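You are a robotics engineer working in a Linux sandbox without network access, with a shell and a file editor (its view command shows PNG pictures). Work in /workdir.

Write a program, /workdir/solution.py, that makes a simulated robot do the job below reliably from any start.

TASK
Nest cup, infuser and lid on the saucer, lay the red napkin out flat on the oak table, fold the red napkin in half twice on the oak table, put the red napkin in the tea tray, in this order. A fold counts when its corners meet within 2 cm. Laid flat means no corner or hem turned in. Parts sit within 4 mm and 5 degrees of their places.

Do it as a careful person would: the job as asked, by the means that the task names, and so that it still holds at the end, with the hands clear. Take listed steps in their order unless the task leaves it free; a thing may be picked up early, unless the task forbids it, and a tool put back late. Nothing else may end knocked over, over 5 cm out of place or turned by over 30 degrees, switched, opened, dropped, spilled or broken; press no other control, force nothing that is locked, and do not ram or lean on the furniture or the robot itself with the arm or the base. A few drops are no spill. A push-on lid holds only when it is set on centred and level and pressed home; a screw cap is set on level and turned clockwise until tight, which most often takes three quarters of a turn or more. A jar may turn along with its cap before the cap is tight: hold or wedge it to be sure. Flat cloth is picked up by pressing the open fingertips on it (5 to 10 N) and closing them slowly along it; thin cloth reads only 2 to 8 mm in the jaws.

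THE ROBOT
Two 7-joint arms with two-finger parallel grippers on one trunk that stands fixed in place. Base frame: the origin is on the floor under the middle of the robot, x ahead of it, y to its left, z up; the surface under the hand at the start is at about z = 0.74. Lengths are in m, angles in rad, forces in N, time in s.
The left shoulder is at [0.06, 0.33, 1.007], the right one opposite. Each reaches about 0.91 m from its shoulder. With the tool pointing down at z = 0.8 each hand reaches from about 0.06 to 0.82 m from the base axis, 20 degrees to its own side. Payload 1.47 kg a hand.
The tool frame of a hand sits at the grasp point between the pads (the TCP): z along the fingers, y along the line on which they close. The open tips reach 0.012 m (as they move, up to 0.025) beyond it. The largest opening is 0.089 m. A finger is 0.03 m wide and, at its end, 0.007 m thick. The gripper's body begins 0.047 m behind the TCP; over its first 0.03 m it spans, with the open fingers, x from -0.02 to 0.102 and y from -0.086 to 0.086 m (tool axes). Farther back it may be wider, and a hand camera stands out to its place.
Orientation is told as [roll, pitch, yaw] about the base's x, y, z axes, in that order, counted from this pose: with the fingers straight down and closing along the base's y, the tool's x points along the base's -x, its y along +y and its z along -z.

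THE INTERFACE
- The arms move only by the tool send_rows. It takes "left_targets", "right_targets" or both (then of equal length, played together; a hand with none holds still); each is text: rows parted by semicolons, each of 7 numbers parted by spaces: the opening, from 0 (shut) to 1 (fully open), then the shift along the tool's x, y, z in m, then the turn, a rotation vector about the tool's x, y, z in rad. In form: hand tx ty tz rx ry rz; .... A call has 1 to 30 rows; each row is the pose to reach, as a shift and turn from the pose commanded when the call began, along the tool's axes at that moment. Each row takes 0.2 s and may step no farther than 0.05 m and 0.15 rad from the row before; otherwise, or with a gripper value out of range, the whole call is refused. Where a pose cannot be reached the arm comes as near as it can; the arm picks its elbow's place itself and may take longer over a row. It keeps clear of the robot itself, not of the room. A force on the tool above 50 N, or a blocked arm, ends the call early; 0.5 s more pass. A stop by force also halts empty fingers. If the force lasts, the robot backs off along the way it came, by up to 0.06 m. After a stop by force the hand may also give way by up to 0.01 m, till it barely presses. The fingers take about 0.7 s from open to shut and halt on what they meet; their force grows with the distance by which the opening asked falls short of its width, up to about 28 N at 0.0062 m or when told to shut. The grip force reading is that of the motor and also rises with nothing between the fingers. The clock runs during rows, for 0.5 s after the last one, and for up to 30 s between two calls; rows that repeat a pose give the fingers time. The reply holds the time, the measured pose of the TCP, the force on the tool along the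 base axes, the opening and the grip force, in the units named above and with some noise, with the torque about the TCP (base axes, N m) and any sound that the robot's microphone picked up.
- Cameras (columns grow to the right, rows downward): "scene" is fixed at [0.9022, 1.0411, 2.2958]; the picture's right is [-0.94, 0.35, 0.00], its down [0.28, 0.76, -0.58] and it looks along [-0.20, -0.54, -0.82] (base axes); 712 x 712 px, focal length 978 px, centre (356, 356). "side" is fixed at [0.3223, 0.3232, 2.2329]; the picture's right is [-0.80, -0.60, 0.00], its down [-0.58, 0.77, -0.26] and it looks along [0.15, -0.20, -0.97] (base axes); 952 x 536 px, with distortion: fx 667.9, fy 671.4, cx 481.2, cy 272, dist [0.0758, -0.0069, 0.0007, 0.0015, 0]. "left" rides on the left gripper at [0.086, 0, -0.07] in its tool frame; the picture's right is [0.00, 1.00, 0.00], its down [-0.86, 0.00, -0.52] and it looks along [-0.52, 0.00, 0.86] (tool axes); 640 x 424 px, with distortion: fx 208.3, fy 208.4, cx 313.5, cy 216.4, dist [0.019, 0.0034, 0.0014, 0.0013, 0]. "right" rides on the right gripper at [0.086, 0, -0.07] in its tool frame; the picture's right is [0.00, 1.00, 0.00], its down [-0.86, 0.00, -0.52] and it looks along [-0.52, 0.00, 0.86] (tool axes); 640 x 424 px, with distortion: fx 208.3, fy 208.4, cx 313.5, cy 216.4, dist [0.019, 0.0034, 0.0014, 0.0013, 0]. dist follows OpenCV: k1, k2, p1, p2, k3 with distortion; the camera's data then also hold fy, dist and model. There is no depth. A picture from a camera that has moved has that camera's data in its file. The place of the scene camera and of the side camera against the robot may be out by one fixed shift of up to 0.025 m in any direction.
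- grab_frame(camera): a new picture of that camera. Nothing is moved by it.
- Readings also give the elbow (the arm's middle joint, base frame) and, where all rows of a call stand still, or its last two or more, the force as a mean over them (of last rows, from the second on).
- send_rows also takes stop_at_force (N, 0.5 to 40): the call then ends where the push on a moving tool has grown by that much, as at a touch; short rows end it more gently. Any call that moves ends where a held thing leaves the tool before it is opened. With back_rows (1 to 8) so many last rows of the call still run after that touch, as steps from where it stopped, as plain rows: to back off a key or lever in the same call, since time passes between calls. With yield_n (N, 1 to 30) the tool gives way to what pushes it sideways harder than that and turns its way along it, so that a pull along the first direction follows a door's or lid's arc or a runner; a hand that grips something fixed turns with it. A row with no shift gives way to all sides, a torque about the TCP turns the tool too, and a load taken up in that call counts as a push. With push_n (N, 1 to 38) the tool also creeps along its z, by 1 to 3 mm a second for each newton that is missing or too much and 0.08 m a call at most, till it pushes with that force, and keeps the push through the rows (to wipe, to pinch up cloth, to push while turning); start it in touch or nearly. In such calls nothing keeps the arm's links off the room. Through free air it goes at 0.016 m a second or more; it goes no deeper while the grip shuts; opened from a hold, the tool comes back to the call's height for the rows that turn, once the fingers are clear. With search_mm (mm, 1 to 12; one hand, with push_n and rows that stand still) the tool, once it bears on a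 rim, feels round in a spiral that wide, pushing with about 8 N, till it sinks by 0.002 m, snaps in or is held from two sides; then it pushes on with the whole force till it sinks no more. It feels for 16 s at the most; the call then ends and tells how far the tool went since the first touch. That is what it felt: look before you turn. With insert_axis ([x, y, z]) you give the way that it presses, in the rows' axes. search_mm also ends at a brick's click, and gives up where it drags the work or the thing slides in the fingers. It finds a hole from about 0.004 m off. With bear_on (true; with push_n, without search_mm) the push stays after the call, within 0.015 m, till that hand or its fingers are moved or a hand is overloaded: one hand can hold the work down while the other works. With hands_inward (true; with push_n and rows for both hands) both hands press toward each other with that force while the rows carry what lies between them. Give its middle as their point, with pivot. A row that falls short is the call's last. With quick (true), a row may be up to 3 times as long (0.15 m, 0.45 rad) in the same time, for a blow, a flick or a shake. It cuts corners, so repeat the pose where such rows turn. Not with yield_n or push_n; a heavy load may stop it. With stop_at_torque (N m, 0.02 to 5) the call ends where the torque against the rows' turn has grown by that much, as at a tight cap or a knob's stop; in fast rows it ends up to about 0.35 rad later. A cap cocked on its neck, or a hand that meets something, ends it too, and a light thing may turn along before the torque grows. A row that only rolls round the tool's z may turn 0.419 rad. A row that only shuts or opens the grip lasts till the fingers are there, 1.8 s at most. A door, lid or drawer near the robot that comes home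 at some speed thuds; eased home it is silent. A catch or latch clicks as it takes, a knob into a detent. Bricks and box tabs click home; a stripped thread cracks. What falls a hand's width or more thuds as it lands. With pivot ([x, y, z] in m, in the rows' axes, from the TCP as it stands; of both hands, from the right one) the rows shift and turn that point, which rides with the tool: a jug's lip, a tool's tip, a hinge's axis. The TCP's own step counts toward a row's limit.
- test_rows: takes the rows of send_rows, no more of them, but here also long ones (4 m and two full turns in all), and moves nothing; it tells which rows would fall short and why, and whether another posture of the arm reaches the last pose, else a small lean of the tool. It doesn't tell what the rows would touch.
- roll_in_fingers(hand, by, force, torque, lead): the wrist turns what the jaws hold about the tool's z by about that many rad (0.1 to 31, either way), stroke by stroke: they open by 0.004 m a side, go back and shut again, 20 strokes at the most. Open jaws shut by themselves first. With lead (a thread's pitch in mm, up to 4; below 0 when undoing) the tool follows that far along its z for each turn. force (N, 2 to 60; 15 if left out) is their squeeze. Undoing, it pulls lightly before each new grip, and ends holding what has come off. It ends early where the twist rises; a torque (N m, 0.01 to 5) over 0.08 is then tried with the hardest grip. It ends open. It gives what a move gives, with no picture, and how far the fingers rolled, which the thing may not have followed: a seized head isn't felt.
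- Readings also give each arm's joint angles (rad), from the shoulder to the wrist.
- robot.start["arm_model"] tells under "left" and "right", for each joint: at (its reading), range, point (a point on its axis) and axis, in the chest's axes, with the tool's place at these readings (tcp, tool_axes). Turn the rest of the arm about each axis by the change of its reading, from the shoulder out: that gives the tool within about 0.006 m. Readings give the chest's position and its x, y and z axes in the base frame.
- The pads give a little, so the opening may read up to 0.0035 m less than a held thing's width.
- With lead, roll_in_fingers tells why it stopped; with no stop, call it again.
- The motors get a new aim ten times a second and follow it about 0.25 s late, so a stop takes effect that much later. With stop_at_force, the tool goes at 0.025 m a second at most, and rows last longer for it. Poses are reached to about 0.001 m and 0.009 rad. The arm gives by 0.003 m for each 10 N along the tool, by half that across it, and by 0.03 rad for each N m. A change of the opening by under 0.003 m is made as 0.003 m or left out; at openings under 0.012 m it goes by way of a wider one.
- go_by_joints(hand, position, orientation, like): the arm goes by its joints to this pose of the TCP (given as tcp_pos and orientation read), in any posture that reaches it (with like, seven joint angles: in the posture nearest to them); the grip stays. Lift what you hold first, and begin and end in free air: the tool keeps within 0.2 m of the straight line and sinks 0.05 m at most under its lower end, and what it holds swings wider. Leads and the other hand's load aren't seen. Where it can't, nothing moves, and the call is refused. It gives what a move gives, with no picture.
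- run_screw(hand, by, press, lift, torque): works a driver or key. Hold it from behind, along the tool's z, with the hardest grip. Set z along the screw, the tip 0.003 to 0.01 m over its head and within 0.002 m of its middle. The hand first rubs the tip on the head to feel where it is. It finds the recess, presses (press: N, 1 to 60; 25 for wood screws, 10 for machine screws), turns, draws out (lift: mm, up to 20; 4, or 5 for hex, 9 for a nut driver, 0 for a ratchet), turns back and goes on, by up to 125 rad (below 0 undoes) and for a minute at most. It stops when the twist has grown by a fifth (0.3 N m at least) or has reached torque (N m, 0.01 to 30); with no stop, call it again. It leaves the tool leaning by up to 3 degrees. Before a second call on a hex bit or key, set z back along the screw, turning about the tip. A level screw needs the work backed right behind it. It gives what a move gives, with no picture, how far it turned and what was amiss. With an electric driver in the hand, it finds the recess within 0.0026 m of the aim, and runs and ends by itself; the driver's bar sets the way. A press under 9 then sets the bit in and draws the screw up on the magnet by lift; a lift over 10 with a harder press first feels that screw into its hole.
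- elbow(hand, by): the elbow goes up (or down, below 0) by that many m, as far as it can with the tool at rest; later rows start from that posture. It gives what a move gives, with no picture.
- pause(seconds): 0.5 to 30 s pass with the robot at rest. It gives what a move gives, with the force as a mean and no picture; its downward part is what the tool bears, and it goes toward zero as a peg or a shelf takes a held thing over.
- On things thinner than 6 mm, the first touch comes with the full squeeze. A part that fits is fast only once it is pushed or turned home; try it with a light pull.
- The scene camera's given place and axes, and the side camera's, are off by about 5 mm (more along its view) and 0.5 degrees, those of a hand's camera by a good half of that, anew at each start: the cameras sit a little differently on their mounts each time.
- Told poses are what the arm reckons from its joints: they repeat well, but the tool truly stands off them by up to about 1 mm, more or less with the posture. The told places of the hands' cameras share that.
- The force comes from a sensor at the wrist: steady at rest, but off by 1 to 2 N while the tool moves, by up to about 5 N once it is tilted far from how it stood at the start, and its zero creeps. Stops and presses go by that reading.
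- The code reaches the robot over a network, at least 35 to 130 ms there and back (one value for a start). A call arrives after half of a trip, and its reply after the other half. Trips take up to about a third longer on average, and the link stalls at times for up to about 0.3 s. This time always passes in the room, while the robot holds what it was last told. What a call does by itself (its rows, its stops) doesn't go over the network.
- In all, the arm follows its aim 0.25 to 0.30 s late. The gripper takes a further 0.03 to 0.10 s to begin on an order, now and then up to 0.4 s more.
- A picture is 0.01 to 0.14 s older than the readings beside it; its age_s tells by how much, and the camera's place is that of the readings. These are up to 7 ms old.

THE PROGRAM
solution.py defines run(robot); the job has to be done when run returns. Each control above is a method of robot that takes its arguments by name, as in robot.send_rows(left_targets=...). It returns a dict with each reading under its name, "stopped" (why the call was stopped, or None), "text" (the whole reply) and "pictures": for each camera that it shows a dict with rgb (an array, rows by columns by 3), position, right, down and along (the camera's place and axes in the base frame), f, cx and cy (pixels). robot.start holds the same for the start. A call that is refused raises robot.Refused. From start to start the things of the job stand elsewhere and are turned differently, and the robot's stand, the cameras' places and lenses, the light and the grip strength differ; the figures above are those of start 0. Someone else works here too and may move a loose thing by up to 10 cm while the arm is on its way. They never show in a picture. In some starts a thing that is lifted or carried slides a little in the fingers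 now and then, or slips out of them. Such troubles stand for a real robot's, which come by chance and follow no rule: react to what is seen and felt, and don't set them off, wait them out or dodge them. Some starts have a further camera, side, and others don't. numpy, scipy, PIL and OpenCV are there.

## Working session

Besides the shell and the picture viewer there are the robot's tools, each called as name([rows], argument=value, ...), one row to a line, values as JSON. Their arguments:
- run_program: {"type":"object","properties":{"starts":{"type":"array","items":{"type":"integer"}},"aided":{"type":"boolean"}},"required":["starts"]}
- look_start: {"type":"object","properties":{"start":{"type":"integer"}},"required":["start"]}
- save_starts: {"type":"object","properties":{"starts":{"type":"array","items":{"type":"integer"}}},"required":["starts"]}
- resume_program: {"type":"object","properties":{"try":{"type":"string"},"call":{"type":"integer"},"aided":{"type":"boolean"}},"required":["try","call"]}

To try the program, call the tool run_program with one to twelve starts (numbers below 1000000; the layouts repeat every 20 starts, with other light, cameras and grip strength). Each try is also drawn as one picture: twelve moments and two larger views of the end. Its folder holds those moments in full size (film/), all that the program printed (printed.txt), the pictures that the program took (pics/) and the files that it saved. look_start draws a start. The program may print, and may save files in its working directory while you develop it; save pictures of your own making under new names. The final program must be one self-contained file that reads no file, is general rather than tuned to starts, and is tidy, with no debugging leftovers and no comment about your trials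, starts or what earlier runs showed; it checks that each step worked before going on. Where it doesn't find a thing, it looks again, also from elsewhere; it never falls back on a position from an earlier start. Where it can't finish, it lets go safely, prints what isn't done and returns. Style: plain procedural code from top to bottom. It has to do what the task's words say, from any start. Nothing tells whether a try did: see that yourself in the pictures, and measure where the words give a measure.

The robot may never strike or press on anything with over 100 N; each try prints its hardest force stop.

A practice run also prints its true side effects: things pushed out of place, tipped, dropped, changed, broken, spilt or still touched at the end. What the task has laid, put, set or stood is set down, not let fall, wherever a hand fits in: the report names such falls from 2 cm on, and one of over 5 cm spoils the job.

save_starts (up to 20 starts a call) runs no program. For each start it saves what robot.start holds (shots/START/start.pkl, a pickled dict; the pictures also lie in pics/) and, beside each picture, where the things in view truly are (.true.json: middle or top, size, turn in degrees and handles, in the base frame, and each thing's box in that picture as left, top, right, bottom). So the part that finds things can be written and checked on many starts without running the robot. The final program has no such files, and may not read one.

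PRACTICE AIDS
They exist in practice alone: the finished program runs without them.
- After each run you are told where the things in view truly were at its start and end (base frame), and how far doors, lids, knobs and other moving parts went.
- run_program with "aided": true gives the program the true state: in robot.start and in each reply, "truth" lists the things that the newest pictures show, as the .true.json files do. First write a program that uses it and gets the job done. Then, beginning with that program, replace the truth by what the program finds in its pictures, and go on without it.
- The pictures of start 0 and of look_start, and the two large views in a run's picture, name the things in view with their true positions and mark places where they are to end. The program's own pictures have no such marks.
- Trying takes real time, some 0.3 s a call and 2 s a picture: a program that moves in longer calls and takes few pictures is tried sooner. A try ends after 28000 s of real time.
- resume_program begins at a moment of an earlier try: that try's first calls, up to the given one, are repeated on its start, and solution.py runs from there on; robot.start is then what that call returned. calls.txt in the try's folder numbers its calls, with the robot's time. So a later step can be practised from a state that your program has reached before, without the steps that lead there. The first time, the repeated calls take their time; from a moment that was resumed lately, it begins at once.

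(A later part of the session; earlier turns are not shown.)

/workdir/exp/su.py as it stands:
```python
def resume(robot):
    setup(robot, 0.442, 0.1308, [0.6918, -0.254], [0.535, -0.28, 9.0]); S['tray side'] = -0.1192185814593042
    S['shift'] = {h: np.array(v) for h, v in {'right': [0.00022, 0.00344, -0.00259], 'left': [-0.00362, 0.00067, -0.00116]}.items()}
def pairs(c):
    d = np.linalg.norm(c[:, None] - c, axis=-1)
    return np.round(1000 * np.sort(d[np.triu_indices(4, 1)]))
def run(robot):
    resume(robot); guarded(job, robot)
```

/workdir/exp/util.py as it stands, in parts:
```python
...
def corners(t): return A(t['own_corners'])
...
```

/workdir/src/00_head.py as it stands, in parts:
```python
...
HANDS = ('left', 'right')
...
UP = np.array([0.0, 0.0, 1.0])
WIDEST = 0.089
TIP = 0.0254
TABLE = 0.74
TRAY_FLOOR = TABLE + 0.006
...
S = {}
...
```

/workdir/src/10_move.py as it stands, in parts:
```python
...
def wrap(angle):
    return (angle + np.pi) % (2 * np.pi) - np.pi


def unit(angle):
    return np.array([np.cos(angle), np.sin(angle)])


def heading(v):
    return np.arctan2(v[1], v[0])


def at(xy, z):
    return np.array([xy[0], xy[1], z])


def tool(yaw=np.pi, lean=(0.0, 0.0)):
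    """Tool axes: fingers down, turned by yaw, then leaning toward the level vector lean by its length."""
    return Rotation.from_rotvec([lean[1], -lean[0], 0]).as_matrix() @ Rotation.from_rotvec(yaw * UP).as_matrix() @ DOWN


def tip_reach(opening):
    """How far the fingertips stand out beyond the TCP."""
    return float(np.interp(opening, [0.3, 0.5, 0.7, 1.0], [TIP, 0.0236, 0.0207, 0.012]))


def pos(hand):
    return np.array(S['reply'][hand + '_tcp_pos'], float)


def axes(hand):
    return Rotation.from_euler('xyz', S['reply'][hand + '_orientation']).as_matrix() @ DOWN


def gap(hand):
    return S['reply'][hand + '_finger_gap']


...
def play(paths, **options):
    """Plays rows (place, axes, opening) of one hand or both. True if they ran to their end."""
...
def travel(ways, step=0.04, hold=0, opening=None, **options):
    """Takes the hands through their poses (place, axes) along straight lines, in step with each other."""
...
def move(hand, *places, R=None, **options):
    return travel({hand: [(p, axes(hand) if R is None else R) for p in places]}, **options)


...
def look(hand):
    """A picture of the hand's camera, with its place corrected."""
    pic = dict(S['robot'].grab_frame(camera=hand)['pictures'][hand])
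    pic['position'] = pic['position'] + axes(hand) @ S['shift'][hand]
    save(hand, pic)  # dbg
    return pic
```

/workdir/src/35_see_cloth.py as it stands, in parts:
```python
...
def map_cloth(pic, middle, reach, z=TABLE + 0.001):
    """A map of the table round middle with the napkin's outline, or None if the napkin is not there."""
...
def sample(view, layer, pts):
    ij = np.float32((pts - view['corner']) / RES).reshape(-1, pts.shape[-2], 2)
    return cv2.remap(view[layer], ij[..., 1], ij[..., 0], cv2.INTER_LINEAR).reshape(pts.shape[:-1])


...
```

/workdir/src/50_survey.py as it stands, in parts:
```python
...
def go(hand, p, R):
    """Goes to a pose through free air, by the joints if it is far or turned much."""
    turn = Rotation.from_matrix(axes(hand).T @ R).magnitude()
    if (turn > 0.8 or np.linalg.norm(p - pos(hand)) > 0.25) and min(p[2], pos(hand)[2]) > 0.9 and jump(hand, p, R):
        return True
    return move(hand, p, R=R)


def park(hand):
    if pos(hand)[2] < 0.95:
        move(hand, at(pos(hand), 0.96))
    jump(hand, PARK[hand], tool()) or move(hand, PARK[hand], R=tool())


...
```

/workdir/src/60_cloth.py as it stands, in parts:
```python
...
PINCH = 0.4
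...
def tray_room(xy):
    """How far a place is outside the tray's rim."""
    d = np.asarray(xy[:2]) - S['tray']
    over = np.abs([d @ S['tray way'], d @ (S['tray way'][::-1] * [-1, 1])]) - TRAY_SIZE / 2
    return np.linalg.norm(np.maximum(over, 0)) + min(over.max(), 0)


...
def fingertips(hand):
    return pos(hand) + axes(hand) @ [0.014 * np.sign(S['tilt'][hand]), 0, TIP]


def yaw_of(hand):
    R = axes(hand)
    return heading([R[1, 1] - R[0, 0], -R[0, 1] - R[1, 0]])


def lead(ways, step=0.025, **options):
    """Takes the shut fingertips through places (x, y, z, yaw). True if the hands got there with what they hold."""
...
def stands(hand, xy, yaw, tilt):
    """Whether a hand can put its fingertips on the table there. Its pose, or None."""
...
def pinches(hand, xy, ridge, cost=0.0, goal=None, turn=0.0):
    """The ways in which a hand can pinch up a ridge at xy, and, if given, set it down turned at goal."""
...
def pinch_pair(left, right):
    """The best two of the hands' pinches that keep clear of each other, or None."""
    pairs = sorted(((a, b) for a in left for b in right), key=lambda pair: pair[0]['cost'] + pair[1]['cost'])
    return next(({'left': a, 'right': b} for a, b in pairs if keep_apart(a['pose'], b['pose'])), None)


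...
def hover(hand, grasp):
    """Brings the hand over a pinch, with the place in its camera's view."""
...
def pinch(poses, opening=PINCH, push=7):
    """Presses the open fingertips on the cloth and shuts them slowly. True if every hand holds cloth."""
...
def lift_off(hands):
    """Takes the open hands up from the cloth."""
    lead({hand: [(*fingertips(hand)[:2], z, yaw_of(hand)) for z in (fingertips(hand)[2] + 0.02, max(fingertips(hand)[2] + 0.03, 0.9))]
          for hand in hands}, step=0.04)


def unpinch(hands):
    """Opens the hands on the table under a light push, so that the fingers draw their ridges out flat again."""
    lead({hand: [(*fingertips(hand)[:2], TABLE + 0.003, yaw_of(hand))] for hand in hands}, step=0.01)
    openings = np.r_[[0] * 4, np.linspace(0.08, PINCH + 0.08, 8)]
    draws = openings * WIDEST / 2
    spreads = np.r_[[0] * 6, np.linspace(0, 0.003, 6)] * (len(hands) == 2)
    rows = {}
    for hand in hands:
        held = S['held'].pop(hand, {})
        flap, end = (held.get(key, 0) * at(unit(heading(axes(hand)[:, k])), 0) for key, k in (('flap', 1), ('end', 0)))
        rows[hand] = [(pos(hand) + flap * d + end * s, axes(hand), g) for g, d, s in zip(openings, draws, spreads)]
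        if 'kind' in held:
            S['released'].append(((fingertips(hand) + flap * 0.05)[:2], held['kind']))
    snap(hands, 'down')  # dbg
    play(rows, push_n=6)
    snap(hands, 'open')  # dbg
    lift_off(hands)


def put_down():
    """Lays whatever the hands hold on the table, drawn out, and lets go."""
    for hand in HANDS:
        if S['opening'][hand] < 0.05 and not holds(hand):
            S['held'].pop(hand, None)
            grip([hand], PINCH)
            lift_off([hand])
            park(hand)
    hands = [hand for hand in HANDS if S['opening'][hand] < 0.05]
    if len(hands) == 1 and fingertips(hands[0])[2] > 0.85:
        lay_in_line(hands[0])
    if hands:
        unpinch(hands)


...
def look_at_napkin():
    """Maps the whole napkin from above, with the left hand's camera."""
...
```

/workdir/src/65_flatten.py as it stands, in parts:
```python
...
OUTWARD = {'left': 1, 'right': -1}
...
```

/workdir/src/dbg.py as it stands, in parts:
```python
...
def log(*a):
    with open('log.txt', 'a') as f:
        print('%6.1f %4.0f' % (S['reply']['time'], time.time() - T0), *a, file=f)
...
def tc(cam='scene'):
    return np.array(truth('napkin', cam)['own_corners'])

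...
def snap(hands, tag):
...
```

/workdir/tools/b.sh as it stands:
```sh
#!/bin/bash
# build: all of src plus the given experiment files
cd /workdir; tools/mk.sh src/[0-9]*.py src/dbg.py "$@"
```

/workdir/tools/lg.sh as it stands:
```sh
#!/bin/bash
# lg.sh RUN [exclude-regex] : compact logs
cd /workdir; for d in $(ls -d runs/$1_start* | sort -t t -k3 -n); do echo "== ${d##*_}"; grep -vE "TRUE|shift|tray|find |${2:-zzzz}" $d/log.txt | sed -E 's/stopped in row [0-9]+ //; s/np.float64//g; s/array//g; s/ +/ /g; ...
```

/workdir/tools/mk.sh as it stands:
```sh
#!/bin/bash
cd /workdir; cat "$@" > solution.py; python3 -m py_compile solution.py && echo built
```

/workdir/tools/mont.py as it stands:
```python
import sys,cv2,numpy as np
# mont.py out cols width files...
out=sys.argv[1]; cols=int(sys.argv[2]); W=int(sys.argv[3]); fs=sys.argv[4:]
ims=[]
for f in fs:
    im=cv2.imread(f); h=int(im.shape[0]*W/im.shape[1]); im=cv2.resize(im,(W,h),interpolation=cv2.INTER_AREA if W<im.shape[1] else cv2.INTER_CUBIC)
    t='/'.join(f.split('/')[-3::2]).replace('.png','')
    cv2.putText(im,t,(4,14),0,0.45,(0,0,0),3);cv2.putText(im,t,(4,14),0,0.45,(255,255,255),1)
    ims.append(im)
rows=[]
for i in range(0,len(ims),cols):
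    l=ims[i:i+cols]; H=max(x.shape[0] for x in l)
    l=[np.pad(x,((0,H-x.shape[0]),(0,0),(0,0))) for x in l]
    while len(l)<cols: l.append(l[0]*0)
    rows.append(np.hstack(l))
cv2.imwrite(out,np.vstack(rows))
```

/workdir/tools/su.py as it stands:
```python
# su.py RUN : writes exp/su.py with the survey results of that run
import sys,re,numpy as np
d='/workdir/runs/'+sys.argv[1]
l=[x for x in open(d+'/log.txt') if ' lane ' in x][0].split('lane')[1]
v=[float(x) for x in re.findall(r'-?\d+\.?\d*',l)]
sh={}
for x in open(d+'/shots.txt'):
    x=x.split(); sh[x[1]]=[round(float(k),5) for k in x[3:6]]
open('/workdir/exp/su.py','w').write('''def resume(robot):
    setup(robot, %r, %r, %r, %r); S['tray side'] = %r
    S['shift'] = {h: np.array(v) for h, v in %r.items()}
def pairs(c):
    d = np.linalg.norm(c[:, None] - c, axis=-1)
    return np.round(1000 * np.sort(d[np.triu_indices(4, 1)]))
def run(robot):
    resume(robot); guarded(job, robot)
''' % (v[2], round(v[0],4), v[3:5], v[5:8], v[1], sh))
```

View /workdir/view/m.png

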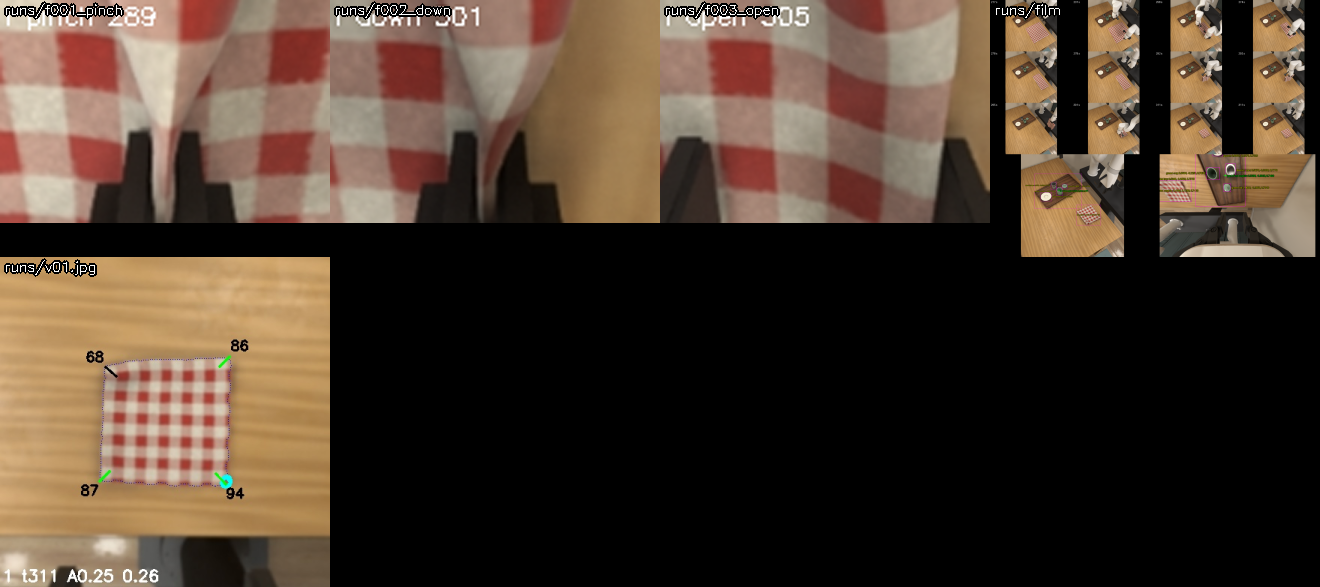

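```bash
cd /workdir; cat > src/70_fold.py <<'E'

# ---------------------------------------------------------------- folding the napkin and putting it away

WIDE_PINCH = 0.85


def pinch_flat(view, grasps, opening):
    """Pinches the mapped napkin, after a close look that it is still there. True if every hand holds it."""
    aims = {}
    for hand, grasp in grasps.items():
        shift = shift_between(view, map_cloth(look(hand), grasp['xy'], 0.2), grasp['xy']) if hover(hand, grasp) else None
        if shift is None:
            return False
        aims[hand] = (grasp['pose'][0] + at(shift, 0), grasp['pose'][1])
    S['held'] = {hand: dict(grasp, opening=opening) for hand, grasp in grasps.items()}
    S['released'] = []
    return pinch(aims, opening)


def lay_double(grasps, ys, turn):
    """Lifts the napkin so that both halves hang down, and draws them together over the table's edge."""
    yaws = {hand: grasp['yaw'] + turn for hand, grasp in grasps.items()}
    places = lambda *steps: {hand: [(x, ys[hand], z, yaws[hand]) for x, z in steps] for hand in grasps}
    for hand in grasps:
        S['held'][hand]['flap'] = np.sign(tool(yaws[hand])[0, 1])
    if (lead({hand: [(*fingertips(hand)[:2], 0.92, grasp['yaw'])] for hand, grasp in grasps.items()})
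            and lead(places((0.19, 0.93)), hold=2) and lead(places((0.19, 0.85), (0.28, 0.825), (0.44, 0.776)))):
        lead(places((0.44, TABLE + 0.006), (0.47, TABLE + 0.005)), step=0.008)
    S['napkin'] = np.array([0.42, np.mean(list(ys.values()))])


def first_fold(view, corners):
    """Folds the flat napkin between the middles of its left and right hems."""
    ends = {'left': corners[[2, 3]].mean(0), 'right': corners[[0, 1]].mean(0)}
    across = unit(heading(ends['left'] - ends['right']))
    grasps = pinch_pair(*(pinches(hand, ends[hand] - OUTWARD[hand] * 0.015 * across, across) for hand in HANDS))
    if grasps and pinch_flat(view, grasps, PINCH):
        lay_double(grasps, {hand: S['lane'] + OUTWARD[hand] * 0.151 for hand in HANDS}, np.pi / 2 - heading(across))
    put_down()


def second_fold(view):
    """Folds the strip across its middle, with a pinch wide enough for both layers."""
    middle, along, _ = oblong(view)
    ridge = along[::-1] * [-1, 1]
    y = max(S['tray side'] + 0.13, 0.0)
    ways = [dict(way, turn=turn, cost=way['cost'] + 0.1 * abs(turn))
            for turn in wrap(np.pi / 2 - heading(ridge) + np.array([0, np.pi]))
            for way in pinches('left', middle, ridge, 0.0, np.array([0.47, y]), turn)]
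    grasp = min(ways, key=lambda way: way['cost'], default=None)
    if grasp and pinch_flat(view, {'left': grasp}, WIDE_PINCH):
        lay_double({'left': grasp}, {'left': y}, grasp['turn'])
    put_down()


def carry_to_tray(view):
    """Lifts the folded napkin by all four layers at its last fold and lays it in the free part of the tray."""
    middle, along, size = oblong(view)
    outward = max((unit(heading(along) + k * np.pi / 2) for k in range(4)), key=lambda way: way[0])
    inset = S.get('inset', 0.042)
    spot = middle + (size[0 if abs(outward @ along) > 0.7 else 1] / 2 - inset) * outward
    free = -S['tray way'] * np.sign((S['stack'] - S['tray']) @ S['tray way'])
    ways = []
    for hand in HANDS:
        for way in (unit(heading(free) + k * np.pi / 2) for k in range(4)):
            for place in (S['tray'] + d * free for d in (0.07, 0.04, 0.10)):
                turn = wrap(heading(way) - heading(outward))
                ways += [dict(grasp, hand=hand, way=way, place=place, turn=turn)
                         for grasp in pinches(hand, spot, outward[::-1] * [-1, 1], 0.05 * abs(turn), place + 0.02 * way, turn)]
    grasp = min(ways, key=lambda way: way['cost'])
    hand, way, place, yaw = grasp['hand'], grasp['way'], grasp['place'], grasp['yaw'] + grasp['turn']
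    log('   carry', hand, way, place, round(grasp['cost'], 2), grasp['yaw'], grasp['tilt'], grasp['turn'])  # dbg
    park('left' if hand == 'right' else 'right')
    grasp['flap'] = np.sign(outward @ grasp['pose'][1][:2, 1])
    places = lambda *steps: {hand: [(*(place + s * way), TRAY_FLOOR + z, yaw) for s, z in steps]}
    if pinch_flat(view, {hand: grasp}, S.get('op', WIDE_PINCH)):
        snap([hand], 'pinch')  # dbg
        if lead({hand: [(*spot, 1.0, grasp['yaw'])]}) and lead(places((-0.11, 0.25), (-0.11, 0.13)), hold=2):
            log('hang', pairs(tc()))  # dbg
            if lead(places((-0.10, 0.10), (-0.06, 0.075), (-0.01, 0.036))):
                lead(places((-0.01, 0.008), (0.015, 0.007)), step=0.008)
        S['napkin'] = place
    put_down()
E
cat >> src/35_see_cloth.py <<'E'


def oblong(view):
    """The least rectangle round the napkin: its middle, the way of its long side, and its size."""
    middle, size, angle = cv2.minAreaRect(np.float32(view['outline']))
    return np.array(middle), unit(np.radians(angle) + (size[0] < size[1]) * np.pi / 2), np.sort(size)[::-1]


def shift_between(view, close, xy):
    """How far a close map shows the checks round xy from where an earlier map has them. None if the napkin has moved."""
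    if close is None:
        return None
    grid = lambda reach, step: np.stack(np.meshgrid(*[np.arange(-reach, reach + step / 2, step)] * 2), -1).reshape(-1, 2)
    patch = xy + grid(0.05, 0.0025)
    patch = patch[(sample(view, 'mask', patch) > 0.5) & (sample(close, 'seen', patch) > 0.5)]
    shifts = grid(0.009, 0.001)
    if len(patch) < 100:
        return None
    likeness = np.corrcoef(sample(view, 'red', patch), sample(close, 'red', patch + shifts[:, None]))[0, 1:]
    shift = shifts[np.nan_to_num(likeness).argmax()]
    around = xy + grid(0.18, 0.004)
    around = around[sample(close, 'seen', around + shift) > 0.5]
    before, now = sample(view, 'mask', around), sample(close, 'mask', around + shift)
    log('   shift', shift * 1000, 'likeness %.2f overlap %.2f' % (likeness.max(), np.minimum(before, now).sum() / np.maximum(before, now).sum()))  # dbg
    if likeness.max() > 0.6 and np.minimum(before, now).sum() > 0.85 * np.maximum(before, now).sum():
        return shift
E
python - <<'E'
p='/workdir/src/60_cloth.py'; s=open(p).read()
a=s.index("def unpinch("); b=s.index("def put_down(")
s=s[:a]+'''def unpinch(hands):
    """Opens the hands on the table under a light push, so that the fingers draw their ridges out flat again."""
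    floor = lambda xy: TRAY_FLOOR if tray_room(xy) < 0 else TABLE
    lead({hand: [(*fingertips(hand)[:2], floor(fingertips(hand)) + 0.003, yaw_of(hand))] for hand in hands}, step=0.01)
    rows = {}
    for hand in hands:
        held = S['held'].pop(hand, {})
        width = held.get('opening', PINCH) + 0.08
        openings = np.r_[[0] * 4, np.linspace(0.08, width, round(width / 0.06))]
        spreads = np.clip(openings / width - 0.3, 0, 1) * 0.004 * (len(hands) == 2)
        flap, end = (held.get(key, 0) * at(unit(heading(axes(hand)[:, k])), 0) for key, k in (('flap', 1), ('end', 0)))
        rows[hand] = [(pos(hand) + flap * g * WIDEST / 2 + end * s, axes(hand), g) for g, s in zip(openings, spreads)]
        if 'kind' in held:
            S['released'].append(((fingertips(hand) + flap * 0.05)[:2], held['kind']))
    snap(hands, 'down')  # dbg
    play(rows, push_n=6)
    snap(hands, 'open')  # dbg
    lift_off(hands)


'''+s[b:]
open(p,'w').write(s)
E
grep -n "shift" tools/lg.sh; sed -i 's/TRUE|shift|tray|find /TRUE|shift (left|right)|tray|find /' tools/lg.sh
cat > exp/k2.py <<'E'
def job(robot):
    S['snap'] = True
    S['napkin'] = np.array([0.42, 0.13])
    view = look_at_napkin(); log(oblong(view))
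    second_fold(view)
    view = look_at_napkin(); c = tc(); log(oblong(view), pairs(c), c.ravel())
    carry_to_tray(view)
    c = tc(); log(pairs(c), c.ravel())
    view = look_at_napkin()
E
tools/b.sh exp/su.py exp/k2.py
```

```text
3:cd /workdir; for d in $(ls -d runs/$1_start* | sort -t t -k3 -n); do echo "== ${d##*_}"; grep -vE "TRUE|shift|tray|find |${2:-zzzz}" $d/log.txt | sed -E 's/stopped in row [0-9]+ //; s/np.float64//g; s/array//g; s/ +/ /g; s/[()]//g' | cut -c1-${3:-130}; done
built
```

resume_program(try="060_start10", call=139, aided=true)

```text
start 10: the program ran to its end; ended at 359 s after 50 calls; force stops 0; side effects: none; picture: runs/062_start10/film.png
truly, at the start (base frame, m): green cup middle [0.55, -0.225, 0.783], turned 9.0 degrees; steel infuser middle [0.567, -0.333, 0.777], turned 9.0 degrees; green lid middle [0.46, -0.295, 0.761], turned 9.0 degrees; red napkin middle [0.658, 0.286, 0.76], its own corners [[0.709, 0.285, 0.741], [0.733, 0.219, 0.741], [0.632, 0.209, 0.741], [0.619, 0.426, 0.741]], 28% lying open; oak table top [0.674, -0.185, 0.74], turned 90.0 degrees; tea tray top [0.539, -0.282, 0.746], turned -171.0 degrees; tea tray middle [0.539, -0.282, 0.751], turned -171.0 degrees; saucer middle [0.695, -0.257, 0.752], turned 9.0 degrees
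truly, at the end (base frame, m): green cup middle [0.556, -0.219, 0.783], turned 21.0 degrees; steel infuser middle [0.567, -0.333, 0.777], turned 9.0 degrees; green lid middle [0.432, -0.295, 0.761], turned 8.0 degrees; red napkin middle [0.467, -0.283, 0.76], its own corners [[0.394, -0.22, 0.747], [0.384, -0.245, 0.749], [0.386, -0.243, 0.749], [0.386, -0.242, 0.753]], 17% lying open; oak table top [0.674, -0.185, 0.74], turned 90.0 degrees; tea tray top [0.539, -0.282, 0.746], turned -171.0 degrees; tea tray middle [0.539, -0.282, 0.751], turned -171.0 degrees; saucer middle [0.695, -0.257, 0.752], turned 9.0 degrees
```

```bash
cd /workdir; tools/lg.sh 062 zzz 200; python tools/mont.py view/m.png 4 300 runs/062_start10/f0*.png runs/062_start10/v0*.jpg
```

```text
== start10
 280.5 4 [0.393 , 0.1295], [0., 1.], [0.337, 0.17 ]
 283.3 6 shift [ 1. -1.] likeness 0.99 overlap 0.97
 292.4 37 pinched [0.0053]
 315.3 119 [0.4196, 0.0174], [0.1191, 0.9929], [0.1809, 0.1717] [ 2. 4. 5. 24. 26. 27.] [0.367 0.114 0.741 0.344 0.099 0.741 0.345 0.101 0.741 0.347 0.102 0.744]
 315.3 119 carry right [0.9877 0.1564] [ 0.4659 -0.291 ] 0.07 4.592960187090359 0 0.2765084259738204
 321.0 123 shift [-2. -4.] likeness 0.96 overlap 0.97
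 331.4 158 pinched [0.0064]
 339.5 195 hang [ 4. 16. 20. 21. 23. 27.]
 351.6 259 [ 3. 4. 5. 24. 24. 27.] [ 0.394 -0.22 0.747 0.384 -0.245 0.749 0.386 -0.243 0.749 0.386 -0.242 0.753]
```

View /workdir/view/m.png

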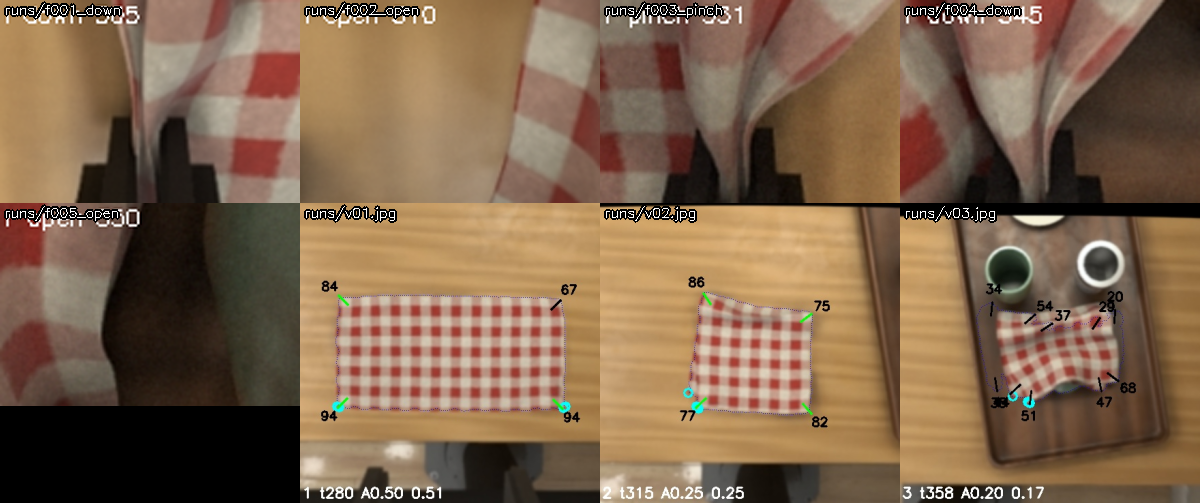

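```bash
cd /workdir; cat > exp/k3.py <<'E'
def pinch2(hand, p, R, opening, push, step, keep=True):
    rise = (tip_reach(opening) - TIP + 0.003) * UP
    travel({hand: [(p + rise + 0.02 * UP, R), (p + rise, R)]}, step=0.02, opening=opening)
    play({hand: [(pos(hand), axes(hand), opening)] * 5}, push_n=push)
    openings = list(np.linspace(opening, 0.1, round((opening - 0.1) / step) + 1)) + [0, 0]
    z0 = pos(hand)[2]
    play({hand: [(pos(hand), axes(hand), g) for g in openings]}, push_n=push)
    return S['reply'][hand + '_wrist_force'][2], pos(hand)[2] - z0
def trial(opening, push, step=0.06, dx=0.0, dy=0.0, hand='left'):
    c0 = tc(); mid = c0[:, :2].mean(0) + [0.083 + dx, dy]
    p, R = stands(hand, mid, np.pi, 0)
    go(hand, p + 0.04 * UP, R)
    f = pinch2(hand, p, R, opening, push, step); snap([hand], '%.2f_%d' % (opening, push))
    c = tc(); g = gap(hand)
    play({hand: [(pos(hand), axes(hand), g) for g in np.linspace(0.08, opening + 0.05, 12)]}, push_n=push)
    move(hand, pos(hand) + 0.03 * UP)
    c1 = tc()
    log(opening, push, step, dx, dy, 'f %.1f dz %.4f' % f, 'gap', g, 'gather', np.round(np.abs(c - c0)[:, 1] * 1000), 'dx', np.round((c - c0)[:, 0] * 1000), 'after', np.round((c1[:, :2] - C0[:, :2]).ravel() * 1000))
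def job(robot):
    global C0
    S['snap'] = True; C0 = tc()
    go('left', np.array([0.4, 0.13, 0.92]), tool())
    for a in TRIALS: trial(*a)
TRIALS = [(0.85, 7), (0.85, 12), (0.7, 7), (0.7, 12), (0.55, 12), (0.85, 4), (0.7, 18), (0.4, 15)]
E
tools/b.sh exp/su.py exp/k3.py
```

```text
built
```

resume_program(try="060_start10", call=139, aided=true)

```text
start 10: the program ran to its end; ended at 453 s after 82 calls; force stops 0; side effects: none; picture: runs/063_start10/film.png
truly, at the start (base frame, m): green cup middle [0.55, -0.225, 0.783], turned 9.0 degrees; steel infuser middle [0.567, -0.333, 0.777], turned 9.0 degrees; green lid middle [0.46, -0.295, 0.761], turned 9.0 degrees; red napkin middle [0.658, 0.286, 0.76], its own corners [[0.709, 0.285, 0.741], [0.733, 0.219, 0.741], [0.632, 0.209, 0.741], [0.619, 0.426, 0.741]], 28% lying open; oak table top [0.674, -0.185, 0.74], turned 90.0 degrees; tea tray top [0.539, -0.282, 0.746], turned -171.0 degrees; tea tray middle [0.539, -0.282, 0.751], turned -171.0 degrees; saucer middle [0.695, -0.257, 0.752], turned 9.0 degrees
truly, at the end (base frame, m): green cup middle [0.55, -0.225, 0.783], turned 9.0 degrees; steel infuser middle [0.567, -0.333, 0.777], turned 9.0 degrees; green lid middle [0.46, -0.295, 0.761], turned 9.0 degrees; red napkin middle [0.402, 0.119, 0.746], its own corners [[0.325, 0.225, 0.741], [0.326, 0.228, 0.741], [0.335, 0.012, 0.741], [0.335, 0.013, 0.744]], 31% lying open; oak table top [0.674, -0.185, 0.74], turned 90.0 degrees; tea tray top [0.539, -0.282, 0.746], turned -171.0 degrees; tea tray middle [0.539, -0.282, 0.751], turned -171.0 degrees; saucer middle [0.695, -0.257, 0.752], turned 9.0 degrees
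```

```bash
cd /workdir; tools/lg.sh 063 zzz 200; python tools/mont.py view/m.png 4 240 runs/063_start10/f0*.png
```

```text
== start10
 296.9 64 0.85 7 0.06 0.0 0.0 f 8.4 dz 0.0079 gap 0.0029 gather [36. 36. 32. 33.] dx [1. 0. 5. 5.] after [ 1. -2. 0. -2. 2. 1. 2. 1.]
 333.2 198 stop: left hand: the held thing left the tool; the comman {'left': [0.3979, 0.1281, 0.7822]}
 333.2 199 0.85 12 0.06 0.0 0.0 f 11.5 dz 0.0086 gap 0.0079 gather [35. 35. 28. 28.] dx [4. 4. 7. 6.] after [ 2. -5. 1. -5. 5. 1. 5. 1.]
 347.9 250 0.7 7 0.06 0.0 0.0 f 7.8 dz 0.0040 gap 0.0029 gather [28. 28. 26. 26.] dx [3. 3. 5. 5.] after [ 2. -6. 1. -6. 6. -1. 7. -1.]
 361.1 293 stop: left hand: the held thing left the tool; the comman {'left': [0.4005, 0.1251, 0.7828]}
 361.1 294 0.7 12 0.06 0.0 0.0 f 11.5 dz 0.0047 gap 0.0029 gather [26. 26. 25. 25.] dx [12. 12. 5. 4.] after [ 10. -13. 10. -13. 7. 6. 8. 6.]
 382.8 362 0.55 12 0.06 0.0 0.0 f 14.7 dz 0.0019 gap 0.0029 gather [23. 22. 18. 17.] dx [5. 4. 7. 6.] after [ 10. -33. 9. -32. 15. 22. 15. 22.]
 396.6 407 0.85 4 0.06 0.0 0.0 f 4.5 dz 0.0084 gap 0.0141 gather [29. 28. 25. 25.] dx [7. 8. 7. 7.] after [ 8. -51. 7. -50. 9. 40. 9. 40.]
 427.8 521 0.7 18 0.06 0.0 0.0 f 18.3 dz 0.0056 gap 0.0077 gather [21. 21. 16. 15.] dx [12. 13. 13. 15.] after [ 10. -65. 11. -64. 14. 49. 16. 47.]
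 428.9 524 stop: left hand: the held thing left the tool; the comman {'left': [0.4087, 0.1216, 0.8011]}
 453.0 602 stop: left hand: the held thing left the tool; the comman {'left': [0.4098, 0.1196, 0.7806]}
 453.0 604 0.4 15 0.06 0.0 0.0 f 14.7 dz 0.0004 gap 0.0079 gather [8. 8. 5. 6.] dx [7. 7. 5. 5.] after [ 11. -68. 11. -68. 20. 51. 22. 49.]
```

View /workdir/view/m.png

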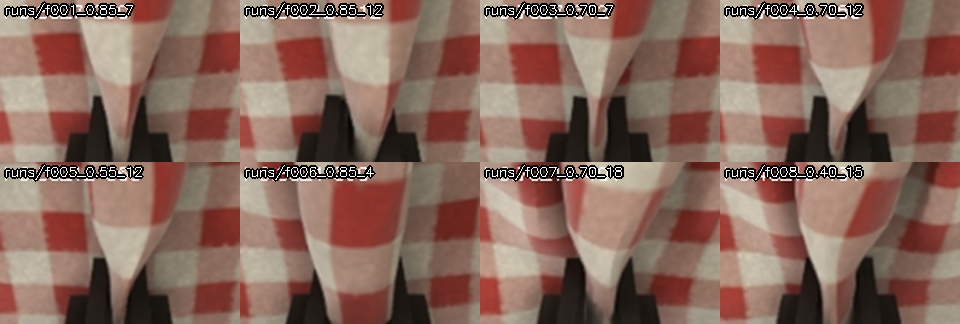

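```bash
cd /workdir; sed -n '140,162p' runs/062_start10/calls.txt | cut -c1-40 | tr '\n' ';'; cat > exp/k4.py <<'E'
def job(robot):
    S['snap'] = True
    log(gap('left'), yaw_of('left'), pos('left'), tc().ravel()); snap(['left'], 'a')
    hand = 'left'; p, R = pos(hand), axes(hand)
    move(hand, p - 0.010 * UP, step=0.006)
    play({hand: [(pos(hand), axes(hand), g) for g in np.r_[0, 0, 0, np.linspace(0.08, 0.9, 12)]]}, push_n=7); snap(['left'], 'b')
    move(hand, pos(hand) + 0.03 * UP); log(tc().ravel())
    pinch({hand: (at(p, TABLE + TIP) + [0, 0.003, 0], R)}, 0.85); log(tc().ravel()); snap(['left'], 'c')
E
tools/b.sh exp/su.py exp/k4.py
```

```text
140 279.6 s go_by_joints;141 280.5 s send_rows;142 280.5 s grab_frame;143 280.7 s grab_frame;144 282.1 s send_rows;145 283.3 s send_rows;146 283.4 s grab_frame;147 285.2 s send_rows;148 286.8 s send_rows;149 291.2 s send_rows;150 292.4 s send_rows;151 294.6 s send_rows;152 298.1 s send_rows;153 301.9 s send_rows;154 304.1 s send_rows;155 305.1 s send_rows;156 305.2 s grab_frame;157 309.8 s send_rows;158 309.8 s grab_frame;159 311.6 s send_rows;160 312.4 s go_by_joints;161 315.3 s go_by_joints;162 315.4 s grab_frame;built
```

resume_program(try="062_start10", call=150, aided=true)

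```text
start 10: the program ran to its end; ended at 311 s after 13 calls; force stops 0; side effects: napkin is still touched; picture: runs/064_start10/film.png
truly, at the start (base frame, m): green cup middle [0.55, -0.225, 0.783], turned 9.0 degrees; steel infuser middle [0.567, -0.333, 0.777], turned 9.0 degrees; green lid middle [0.46, -0.295, 0.761], turned 9.0 degrees; red napkin middle [0.658, 0.286, 0.76], its own corners [[0.709, 0.285, 0.741], [0.733, 0.219, 0.741], [0.632, 0.209, 0.741], [0.619, 0.426, 0.741]], 28% lying open; oak table top [0.674, -0.185, 0.74], turned 90.0 degrees; tea tray top [0.539, -0.282, 0.746], turned -171.0 degrees; tea tray middle [0.539, -0.282, 0.751], turned -171.0 degrees; saucer middle [0.695, -0.257, 0.752], turned 9.0 degrees
truly, at the end (base frame, m): green cup middle [0.55, -0.225, 0.783], turned 9.0 degrees; steel infuser middle [0.567, -0.333, 0.777], turned 9.0 degrees; green lid middle [0.46, -0.295, 0.761], turned 9.0 degrees; red napkin middle [0.393, 0.131, 0.745], its own corners [[0.315, 0.263, 0.742], [0.315, 0.266, 0.741], [0.32, -0.008, 0.741], [0.317, -0.004, 0.744]], 40% lying open; oak table top [0.674, -0.185, 0.74], turned 90.0 degrees; tea tray top [0.539, -0.282, 0.746], turned -171.0 degrees; tea tray middle [0.539, -0.282, 0.751], turned -171.0 degrees; saucer middle [0.695, -0.257, 0.752], turned 9.0 degrees
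```

```bash
cd /workdir; tools/lg.sh 064 zzz 200; python tools/mont.py view/m.png 4 300 runs/064_start10/f0*.png $(ls runs/064_start10/pics/*left.png | tail -3 | head -1)
```

```text
== start10
 292.4 30 0.0053 -3.1410050000120835 [0.3943 0.1284 0.7745] [ 0.314 0.26 0.742 0.314 0.262 0.741 0.317 -0.008 0.741 0.315 -0.005 0.744]
 298.1 48 [ 0.31 0.283 0.742 0.31 0.286 0.741 0.314 -0.029 0.741 0.312 -0.026 0.744]
 311.3 92 pinched [0.0079]
 311.3 93 [ 0.315 0.263 0.742 0.315 0.266 0.741 0.32 -0.008 0.741 0.317 -0.004 0.744]
```

View /workdir/view/m.png

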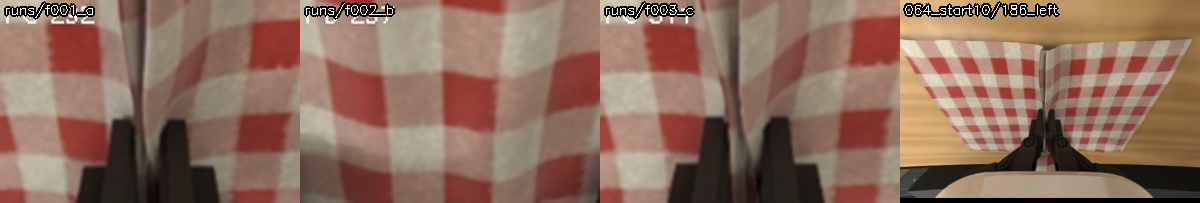

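```bash
cd /workdir; sed -i 's/^TRIALS.*/TRIALS = [(0.6, 7, 0.06, 0, 0.1), (0.6, 7, 0.06, -0.004, -0.097), (0.7, 7, 0.06, 0, 0.048), (0.5, 7, 0.06, 0, -0.05), (0.65, 7, 0.06, -0.004, 0.0)]/' exp/k3.py; tools/b.sh exp/su.py exp/k3.py
```

```text
built
```

resume_program(try="060_start10", call=139, aided=true)

```text
start 10: the program ran to its end; ended at 344 s after 52 calls; force stops 0; side effects: none; picture: runs/065_start10/film.png
truly, at the start (base frame, m): green cup middle [0.55, -0.225, 0.783], turned 9.0 degrees; steel infuser middle [0.567, -0.333, 0.777], turned 9.0 degrees; green lid middle [0.46, -0.295, 0.761], turned 9.0 degrees; red napkin middle [0.658, 0.286, 0.76], its own corners [[0.709, 0.285, 0.741], [0.733, 0.219, 0.741], [0.632, 0.209, 0.741], [0.619, 0.426, 0.741]], 28% lying open; oak table top [0.674, -0.185, 0.74], turned 90.0 degrees; tea tray top [0.539, -0.282, 0.746], turned -171.0 degrees; tea tray middle [0.539, -0.282, 0.751], turned -171.0 degrees; saucer middle [0.695, -0.257, 0.752], turned 9.0 degrees
truly, at the end (base frame, m): green cup middle [0.55, -0.225, 0.783], turned 9.0 degrees; steel infuser middle [0.567, -0.333, 0.777], turned 9.0 degrees; green lid middle [0.46, -0.295, 0.761], turned 9.0 degrees; red napkin middle [0.4, 0.13, 0.744], its own corners [[0.323, 0.279, 0.742], [0.326, 0.29, 0.741], [0.329, -0.034, 0.741], [0.323, -0.018, 0.744]], 47% lying open; oak table top [0.674, -0.185, 0.74], turned 90.0 degrees; tea tray top [0.539, -0.282, 0.746], turned -171.0 degrees; tea tray middle [0.539, -0.282, 0.751], turned -171.0 degrees; saucer middle [0.695, -0.257, 0.752], turned 9.0 degrees
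```

```bash
cd /workdir; tools/lg.sh 065 zzz 200; python tools/mont.py view/m.png 5 200 runs/065_start10/f0*.png
```

```text
== start10
 292.6 47 0.6 7 0.06 0 0.1 f 6.1 dz 0.0025 gap 0.0035 gather [11. 12. 14. 14.] dx [7. 6. 4. 3.] after [ 2. 1. 0. 0. 3. 14. 3. 14.]
 305.0 86 0.6 7 0.06 -0.004 -0.097 f 7.1 dz 0.0021 gap 0.0033 gather [6. 5. 9. 7.] dx [-1. 0. 5. 7.] after [ 1. -4. 0. -5. 5. 9. 5. 7.]
 317.2 119 0.7 7 0.06 0 0.048 f 6.6 dz 0.0046 gap 0.0123 gather [13. 11. 13. 18.] dx [6. 5. 3. 3.] after [ 5. 2. 5. 2. 8. 18. 8. 19.]
 329.6 156 0.5 7 0.06 0 -0.05 f 6.6 dz 0.0013 gap 0.002 gather [11. 6. 2. 7.] dx [0. 0. 2. 4.] after [ 5. -9. 5. -4. 11. 10. 11. 19.]
 344.0 200 0.65 7 0.06 -0.004 0.0 f 5.7 dz 0.0033 gap 0.0024 gather [17. 13. 11. 17.] dx [ 5. 5. 1. -2.] after [ 9. -14. 11. -6. 14. 5. 10. 18.]
```

View /workdir/view/m.png

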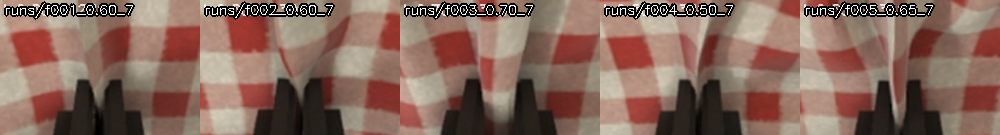

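```bash
cd /workdir; cat > exp/k4.py <<'E'
def job(robot):
    S['snap'] = True; hand = 'left'
    log(gap('left'), pos('left'), tc().ravel())
    play({hand: [(pos(hand), axes(hand), g) for g in np.linspace(0.08, 0.6, 8)]}); snap([hand], 'open')
    lift_off([hand]); S['napkin'] = np.array([0.42, 0.0])
    look_at_napkin(); c = tc(); log(pairs(c), c.ravel())
E
tools/b.sh exp/su.py exp/k4.py
```

```text
built
```

resume_program(try="062_start10", call=154, aided=true)

```text
start 10: the program ran to its end; ended at 317 s after 9 calls; force stops 0; side effects: none; picture: runs/066_start10/film.png
truly, at the start (base frame, m): green cup middle [0.55, -0.225, 0.783], turned 9.0 degrees; steel infuser middle [0.567, -0.333, 0.777], turned 9.0 degrees; green lid middle [0.46, -0.295, 0.761], turned 9.0 degrees; red napkin middle [0.658, 0.286, 0.76], its own corners [[0.709, 0.285, 0.741], [0.733, 0.219, 0.741], [0.632, 0.209, 0.741], [0.619, 0.426, 0.741]], 28% lying open; oak table top [0.674, -0.185, 0.74], turned 90.0 degrees; tea tray top [0.539, -0.282, 0.746], turned -171.0 degrees; tea tray middle [0.539, -0.282, 0.751], turned -171.0 degrees; saucer middle [0.695, -0.257, 0.752], turned 9.0 degrees
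truly, at the end (base frame, m): green cup middle [0.55, -0.225, 0.783], turned 9.0 degrees; steel infuser middle [0.567, -0.333, 0.777], turned 9.0 degrees; green lid middle [0.46, -0.295, 0.761], turned 9.0 degrees; red napkin middle [0.42, 0.021, 0.744], its own corners [[0.366, 0.114, 0.741], [0.342, 0.099, 0.741], [0.343, 0.101, 0.741], [0.346, 0.102, 0.745]], 25% lying open; oak table top [0.674, -0.185, 0.74], turned 90.0 degrees; tea tray top [0.539, -0.282, 0.746], turned -171.0 degrees; tea tray middle [0.539, -0.282, 0.751], turned -171.0 degrees; saucer middle [0.695, -0.257, 0.752], turned 9.0 degrees
```

```bash
cd /workdir; tools/lg.sh 066 zzz 200; python tools/mont.py view/m.png 4 300 runs/066_start10/f0*.png runs/066_start10/v01.jpg
```

```text
== start10
 304.1 58 0.0053 [0.4695 0.0107 0.7711] [0.366 0.113 0.741 0.343 0.099 0.741 0.344 0.1 0.741 0.347 0.102 0.744]
 317.0 98 [ 2. 5. 6. 24. 26. 28.] [0.366 0.114 0.741 0.342 0.099 0.741 0.343 0.101 0.741 0.346 0.102 0.745]
```

View /workdir/view/m.png

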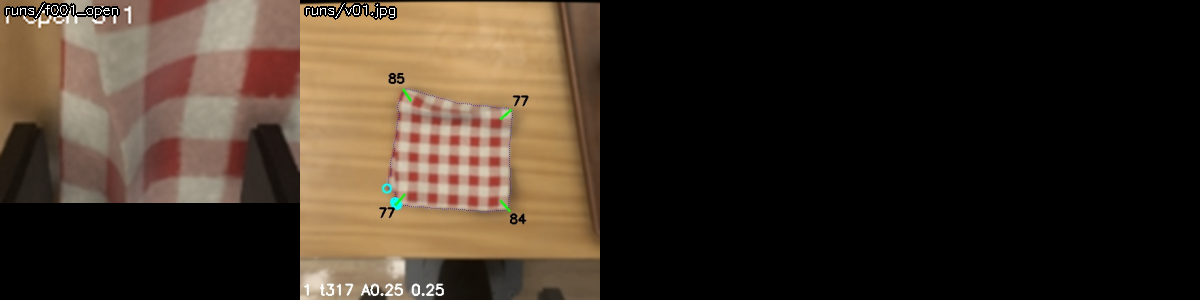

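```bash
cd /workdir; cat > exp/k4.py <<'E'
def job(robot):
    hand = 'left'; yaw = yaw_of(hand) - np.pi / 2; y = 0.0108
    def note(tag): c = tc(); log(tag, gap(hand), pairs(c), c.ravel()); look(hand)
    lead({hand: [(*fingertips(hand)[:2], 0.92, yaw_of(hand))]}); note('up')
    lead({hand: [(0.19, y, 0.93, yaw)]}, hold=2); note('edge')
    for x, z in ((0.19, 0.85), (0.28, 0.825), (0.33, 0.81), (0.38, 0.795), (0.44, 0.776)):
        lead({hand: [(x, y, z, yaw)]}); note(x)
E
tools/b.sh exp/su.py exp/k4.py
```

```text
built
```

resume_program(try="062_start10", call=150, aided=true)

```text
start 10: the program ran to its end; ended at 306 s after 21 calls; force stops 0; side effects: napkin is still touched; picture: runs/067_start10/film.png
truly, at the start (base frame, m): green cup middle [0.55, -0.225, 0.783], turned 9.0 degrees; steel infuser middle [0.567, -0.333, 0.777], turned 9.0 degrees; green lid middle [0.46, -0.295, 0.761], turned 9.0 degrees; red napkin middle [0.658, 0.286, 0.76], its own corners [[0.709, 0.285, 0.741], [0.733, 0.219, 0.741], [0.632, 0.209, 0.741], [0.619, 0.426, 0.741]], 28% lying open; oak table top [0.674, -0.185, 0.74], turned 90.0 degrees; tea tray top [0.539, -0.282, 0.746], turned -171.0 degrees; tea tray middle [0.539, -0.282, 0.751], turned -171.0 degrees; saucer middle [0.695, -0.257, 0.752], turned 9.0 degrees
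truly, at the end (base frame, m): green cup middle [0.55, -0.225, 0.783], turned 9.0 degrees; steel infuser middle [0.567, -0.333, 0.777], turned 9.0 degrees; green lid middle [0.46, -0.295, 0.761], turned 9.0 degrees; red napkin middle [0.394, 0.015, 0.755], its own corners [[0.341, 0.105, 0.741], [0.319, 0.089, 0.741], [0.32, 0.09, 0.741], [0.324, 0.093, 0.745]], 21% lying open; oak table top [0.674, -0.185, 0.74], turned 90.0 degrees; tea tray top [0.539, -0.282, 0.746], turned -171.0 degrees; tea tray middle [0.539, -0.282, 0.751], turned -171.0 degrees; saucer middle [0.695, -0.257, 0.752], turned 9.0 degrees
```

```bash
cd /workdir; tools/lg.sh 067 zzz 200; python tools/mont.py view/m.png 4 360 $(ls runs/067_start10/pics/*left.png | tail -7)
```

```text
== start10
 294.6 20 up 0.0053 [ 2. 14. 16. 25. 31. 33.] [0.304 0.137 0.799 0.326 0.123 0.779 0.324 0.122 0.78 0.317 0.117 0.791]
 298.3 43 edge 0.0053 [ 4. 16. 19. 29. 35. 39.] [0.202 0.102 0.809 0.181 0.077 0.788 0.182 0.081 0.789 0.177 0.09 0.801]
 299.8 55 0.19 0.0053 [ 5. 15. 19. 30. 36. 40.] [0.204 0.102 0.73 0.182 0.077 0.708 0.183 0.081 0.71 0.178 0.09 0.721]
 301.4 67 0.28 0.0053 [ 4. 12. 15. 20. 28. 30.] [0.258 0.102 0.707 0.256 0.082 0.685 0.253 0.083 0.687 0.248 0.089 0.696]
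 302.9 79 0.33 0.0053 [ 2. 9. 10. 21. 26. 28.] [0.253 0.103 0.725 0.246 0.085 0.705 0.246 0.087 0.706 0.242 0.09 0.713]
 304.4 89 0.38 0.0053 [ 2. 6. 8. 21. 25. 27.] [0.294 0.106 0.741 0.272 0.09 0.741 0.273 0.092 0.741 0.277 0.095 0.745]
 306.0 99 0.44 0.0053 [ 1. 6. 8. 21. 26. 27.] [0.341 0.105 0.741 0.319 0.089 0.741 0.32 0.09 0.741 0.324 0.093 0.745]
```

View /workdir/view/m.png

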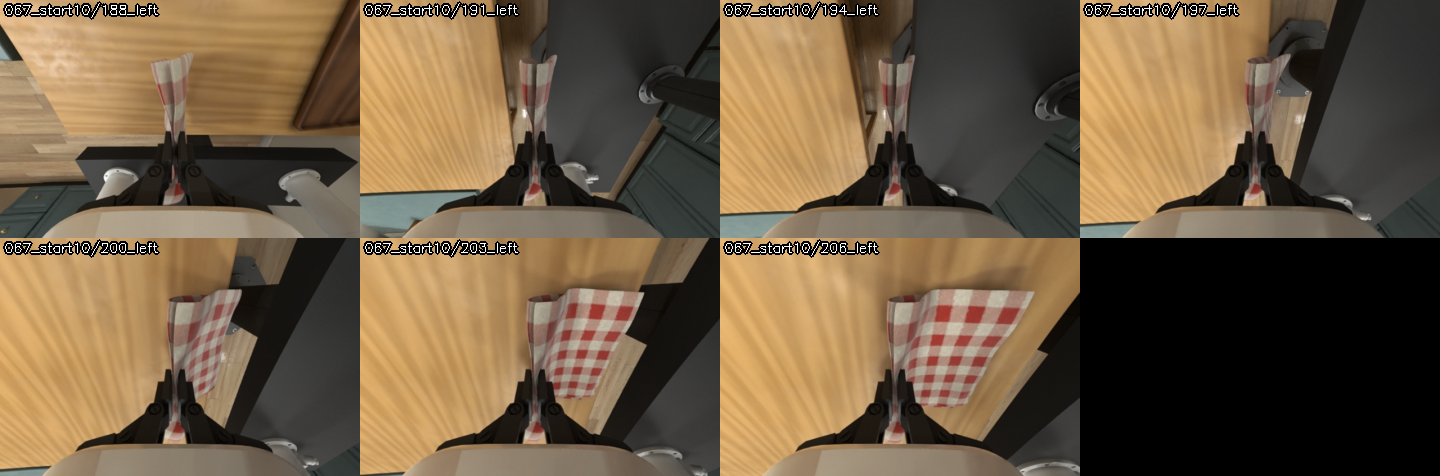

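```bash
cd /workdir; cat > exp/k3.py <<'E'
def trial(opening, push, asym, dx=0.0, dy=0.0, hand='left'):
    c0 = tc(); mid = c0[:, :2].mean(0) + [0.083 + dx, dy]
    p, R = stands(hand, mid, np.pi, 0)
    go(hand, p + 0.04 * UP, R)
    rise = (tip_reach(opening) - TIP + 0.003) * UP
    travel({hand: [(p + rise + 0.02 * UP, R), (p + rise, R)]}, step=0.02, opening=opening)
    play({hand: [(pos(hand), axes(hand), opening)] * 5}, push_n=push)
    openings = list(np.linspace(opening, 0.1, round((opening - 0.1) / 0.06) + 1)) + [0, 0]
    play({hand: [(pos(hand) + asym * R[:, 1] * (opening - g) * WIDEST / 2, axes(hand), g) for g in openings]}, push_n=push)
    snap([hand], '%.2f_%d' % (opening, asym))
    c = tc(); g = gap(hand)
    play({hand: [(pos(hand) - asym * R[:, 1] * g * WIDEST / 2, axes(hand), g) for g in np.linspace(0.08, opening + 0.05, 12)]}, push_n=push)
    move(hand, pos(hand) + 0.03 * UP)
    c1 = tc()
    log(opening, push, asym, dx, dy, 'gap', g, 'gather', np.round(np.abs(c - c0)[:, 1] * 1000), 'dx', np.round((c - c0)[:, 0] * 1000), 'after', np.round((c1[:, :2] - C0[:, :2]).ravel() * 1000))
def job(robot):
    global C0
    S['snap'] = True; C0 = tc()
    go('left', np.array([0.4, 0.13, 0.92]), tool())
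    for a in TRIALS: trial(*a)
TRIALS = [(0.85, 7, 1, -0.004, 0), (0.85, 7, -1, -0.004, 0.085), (0.85, 7, 1, -0.02, -0.085), (1.0, 7, 1, -0.02, 0.04), (1.0, 7, -1, -0.02, -0.04)]
E
tools/b.sh exp/su.py exp/k3.py
```

```text
built
```

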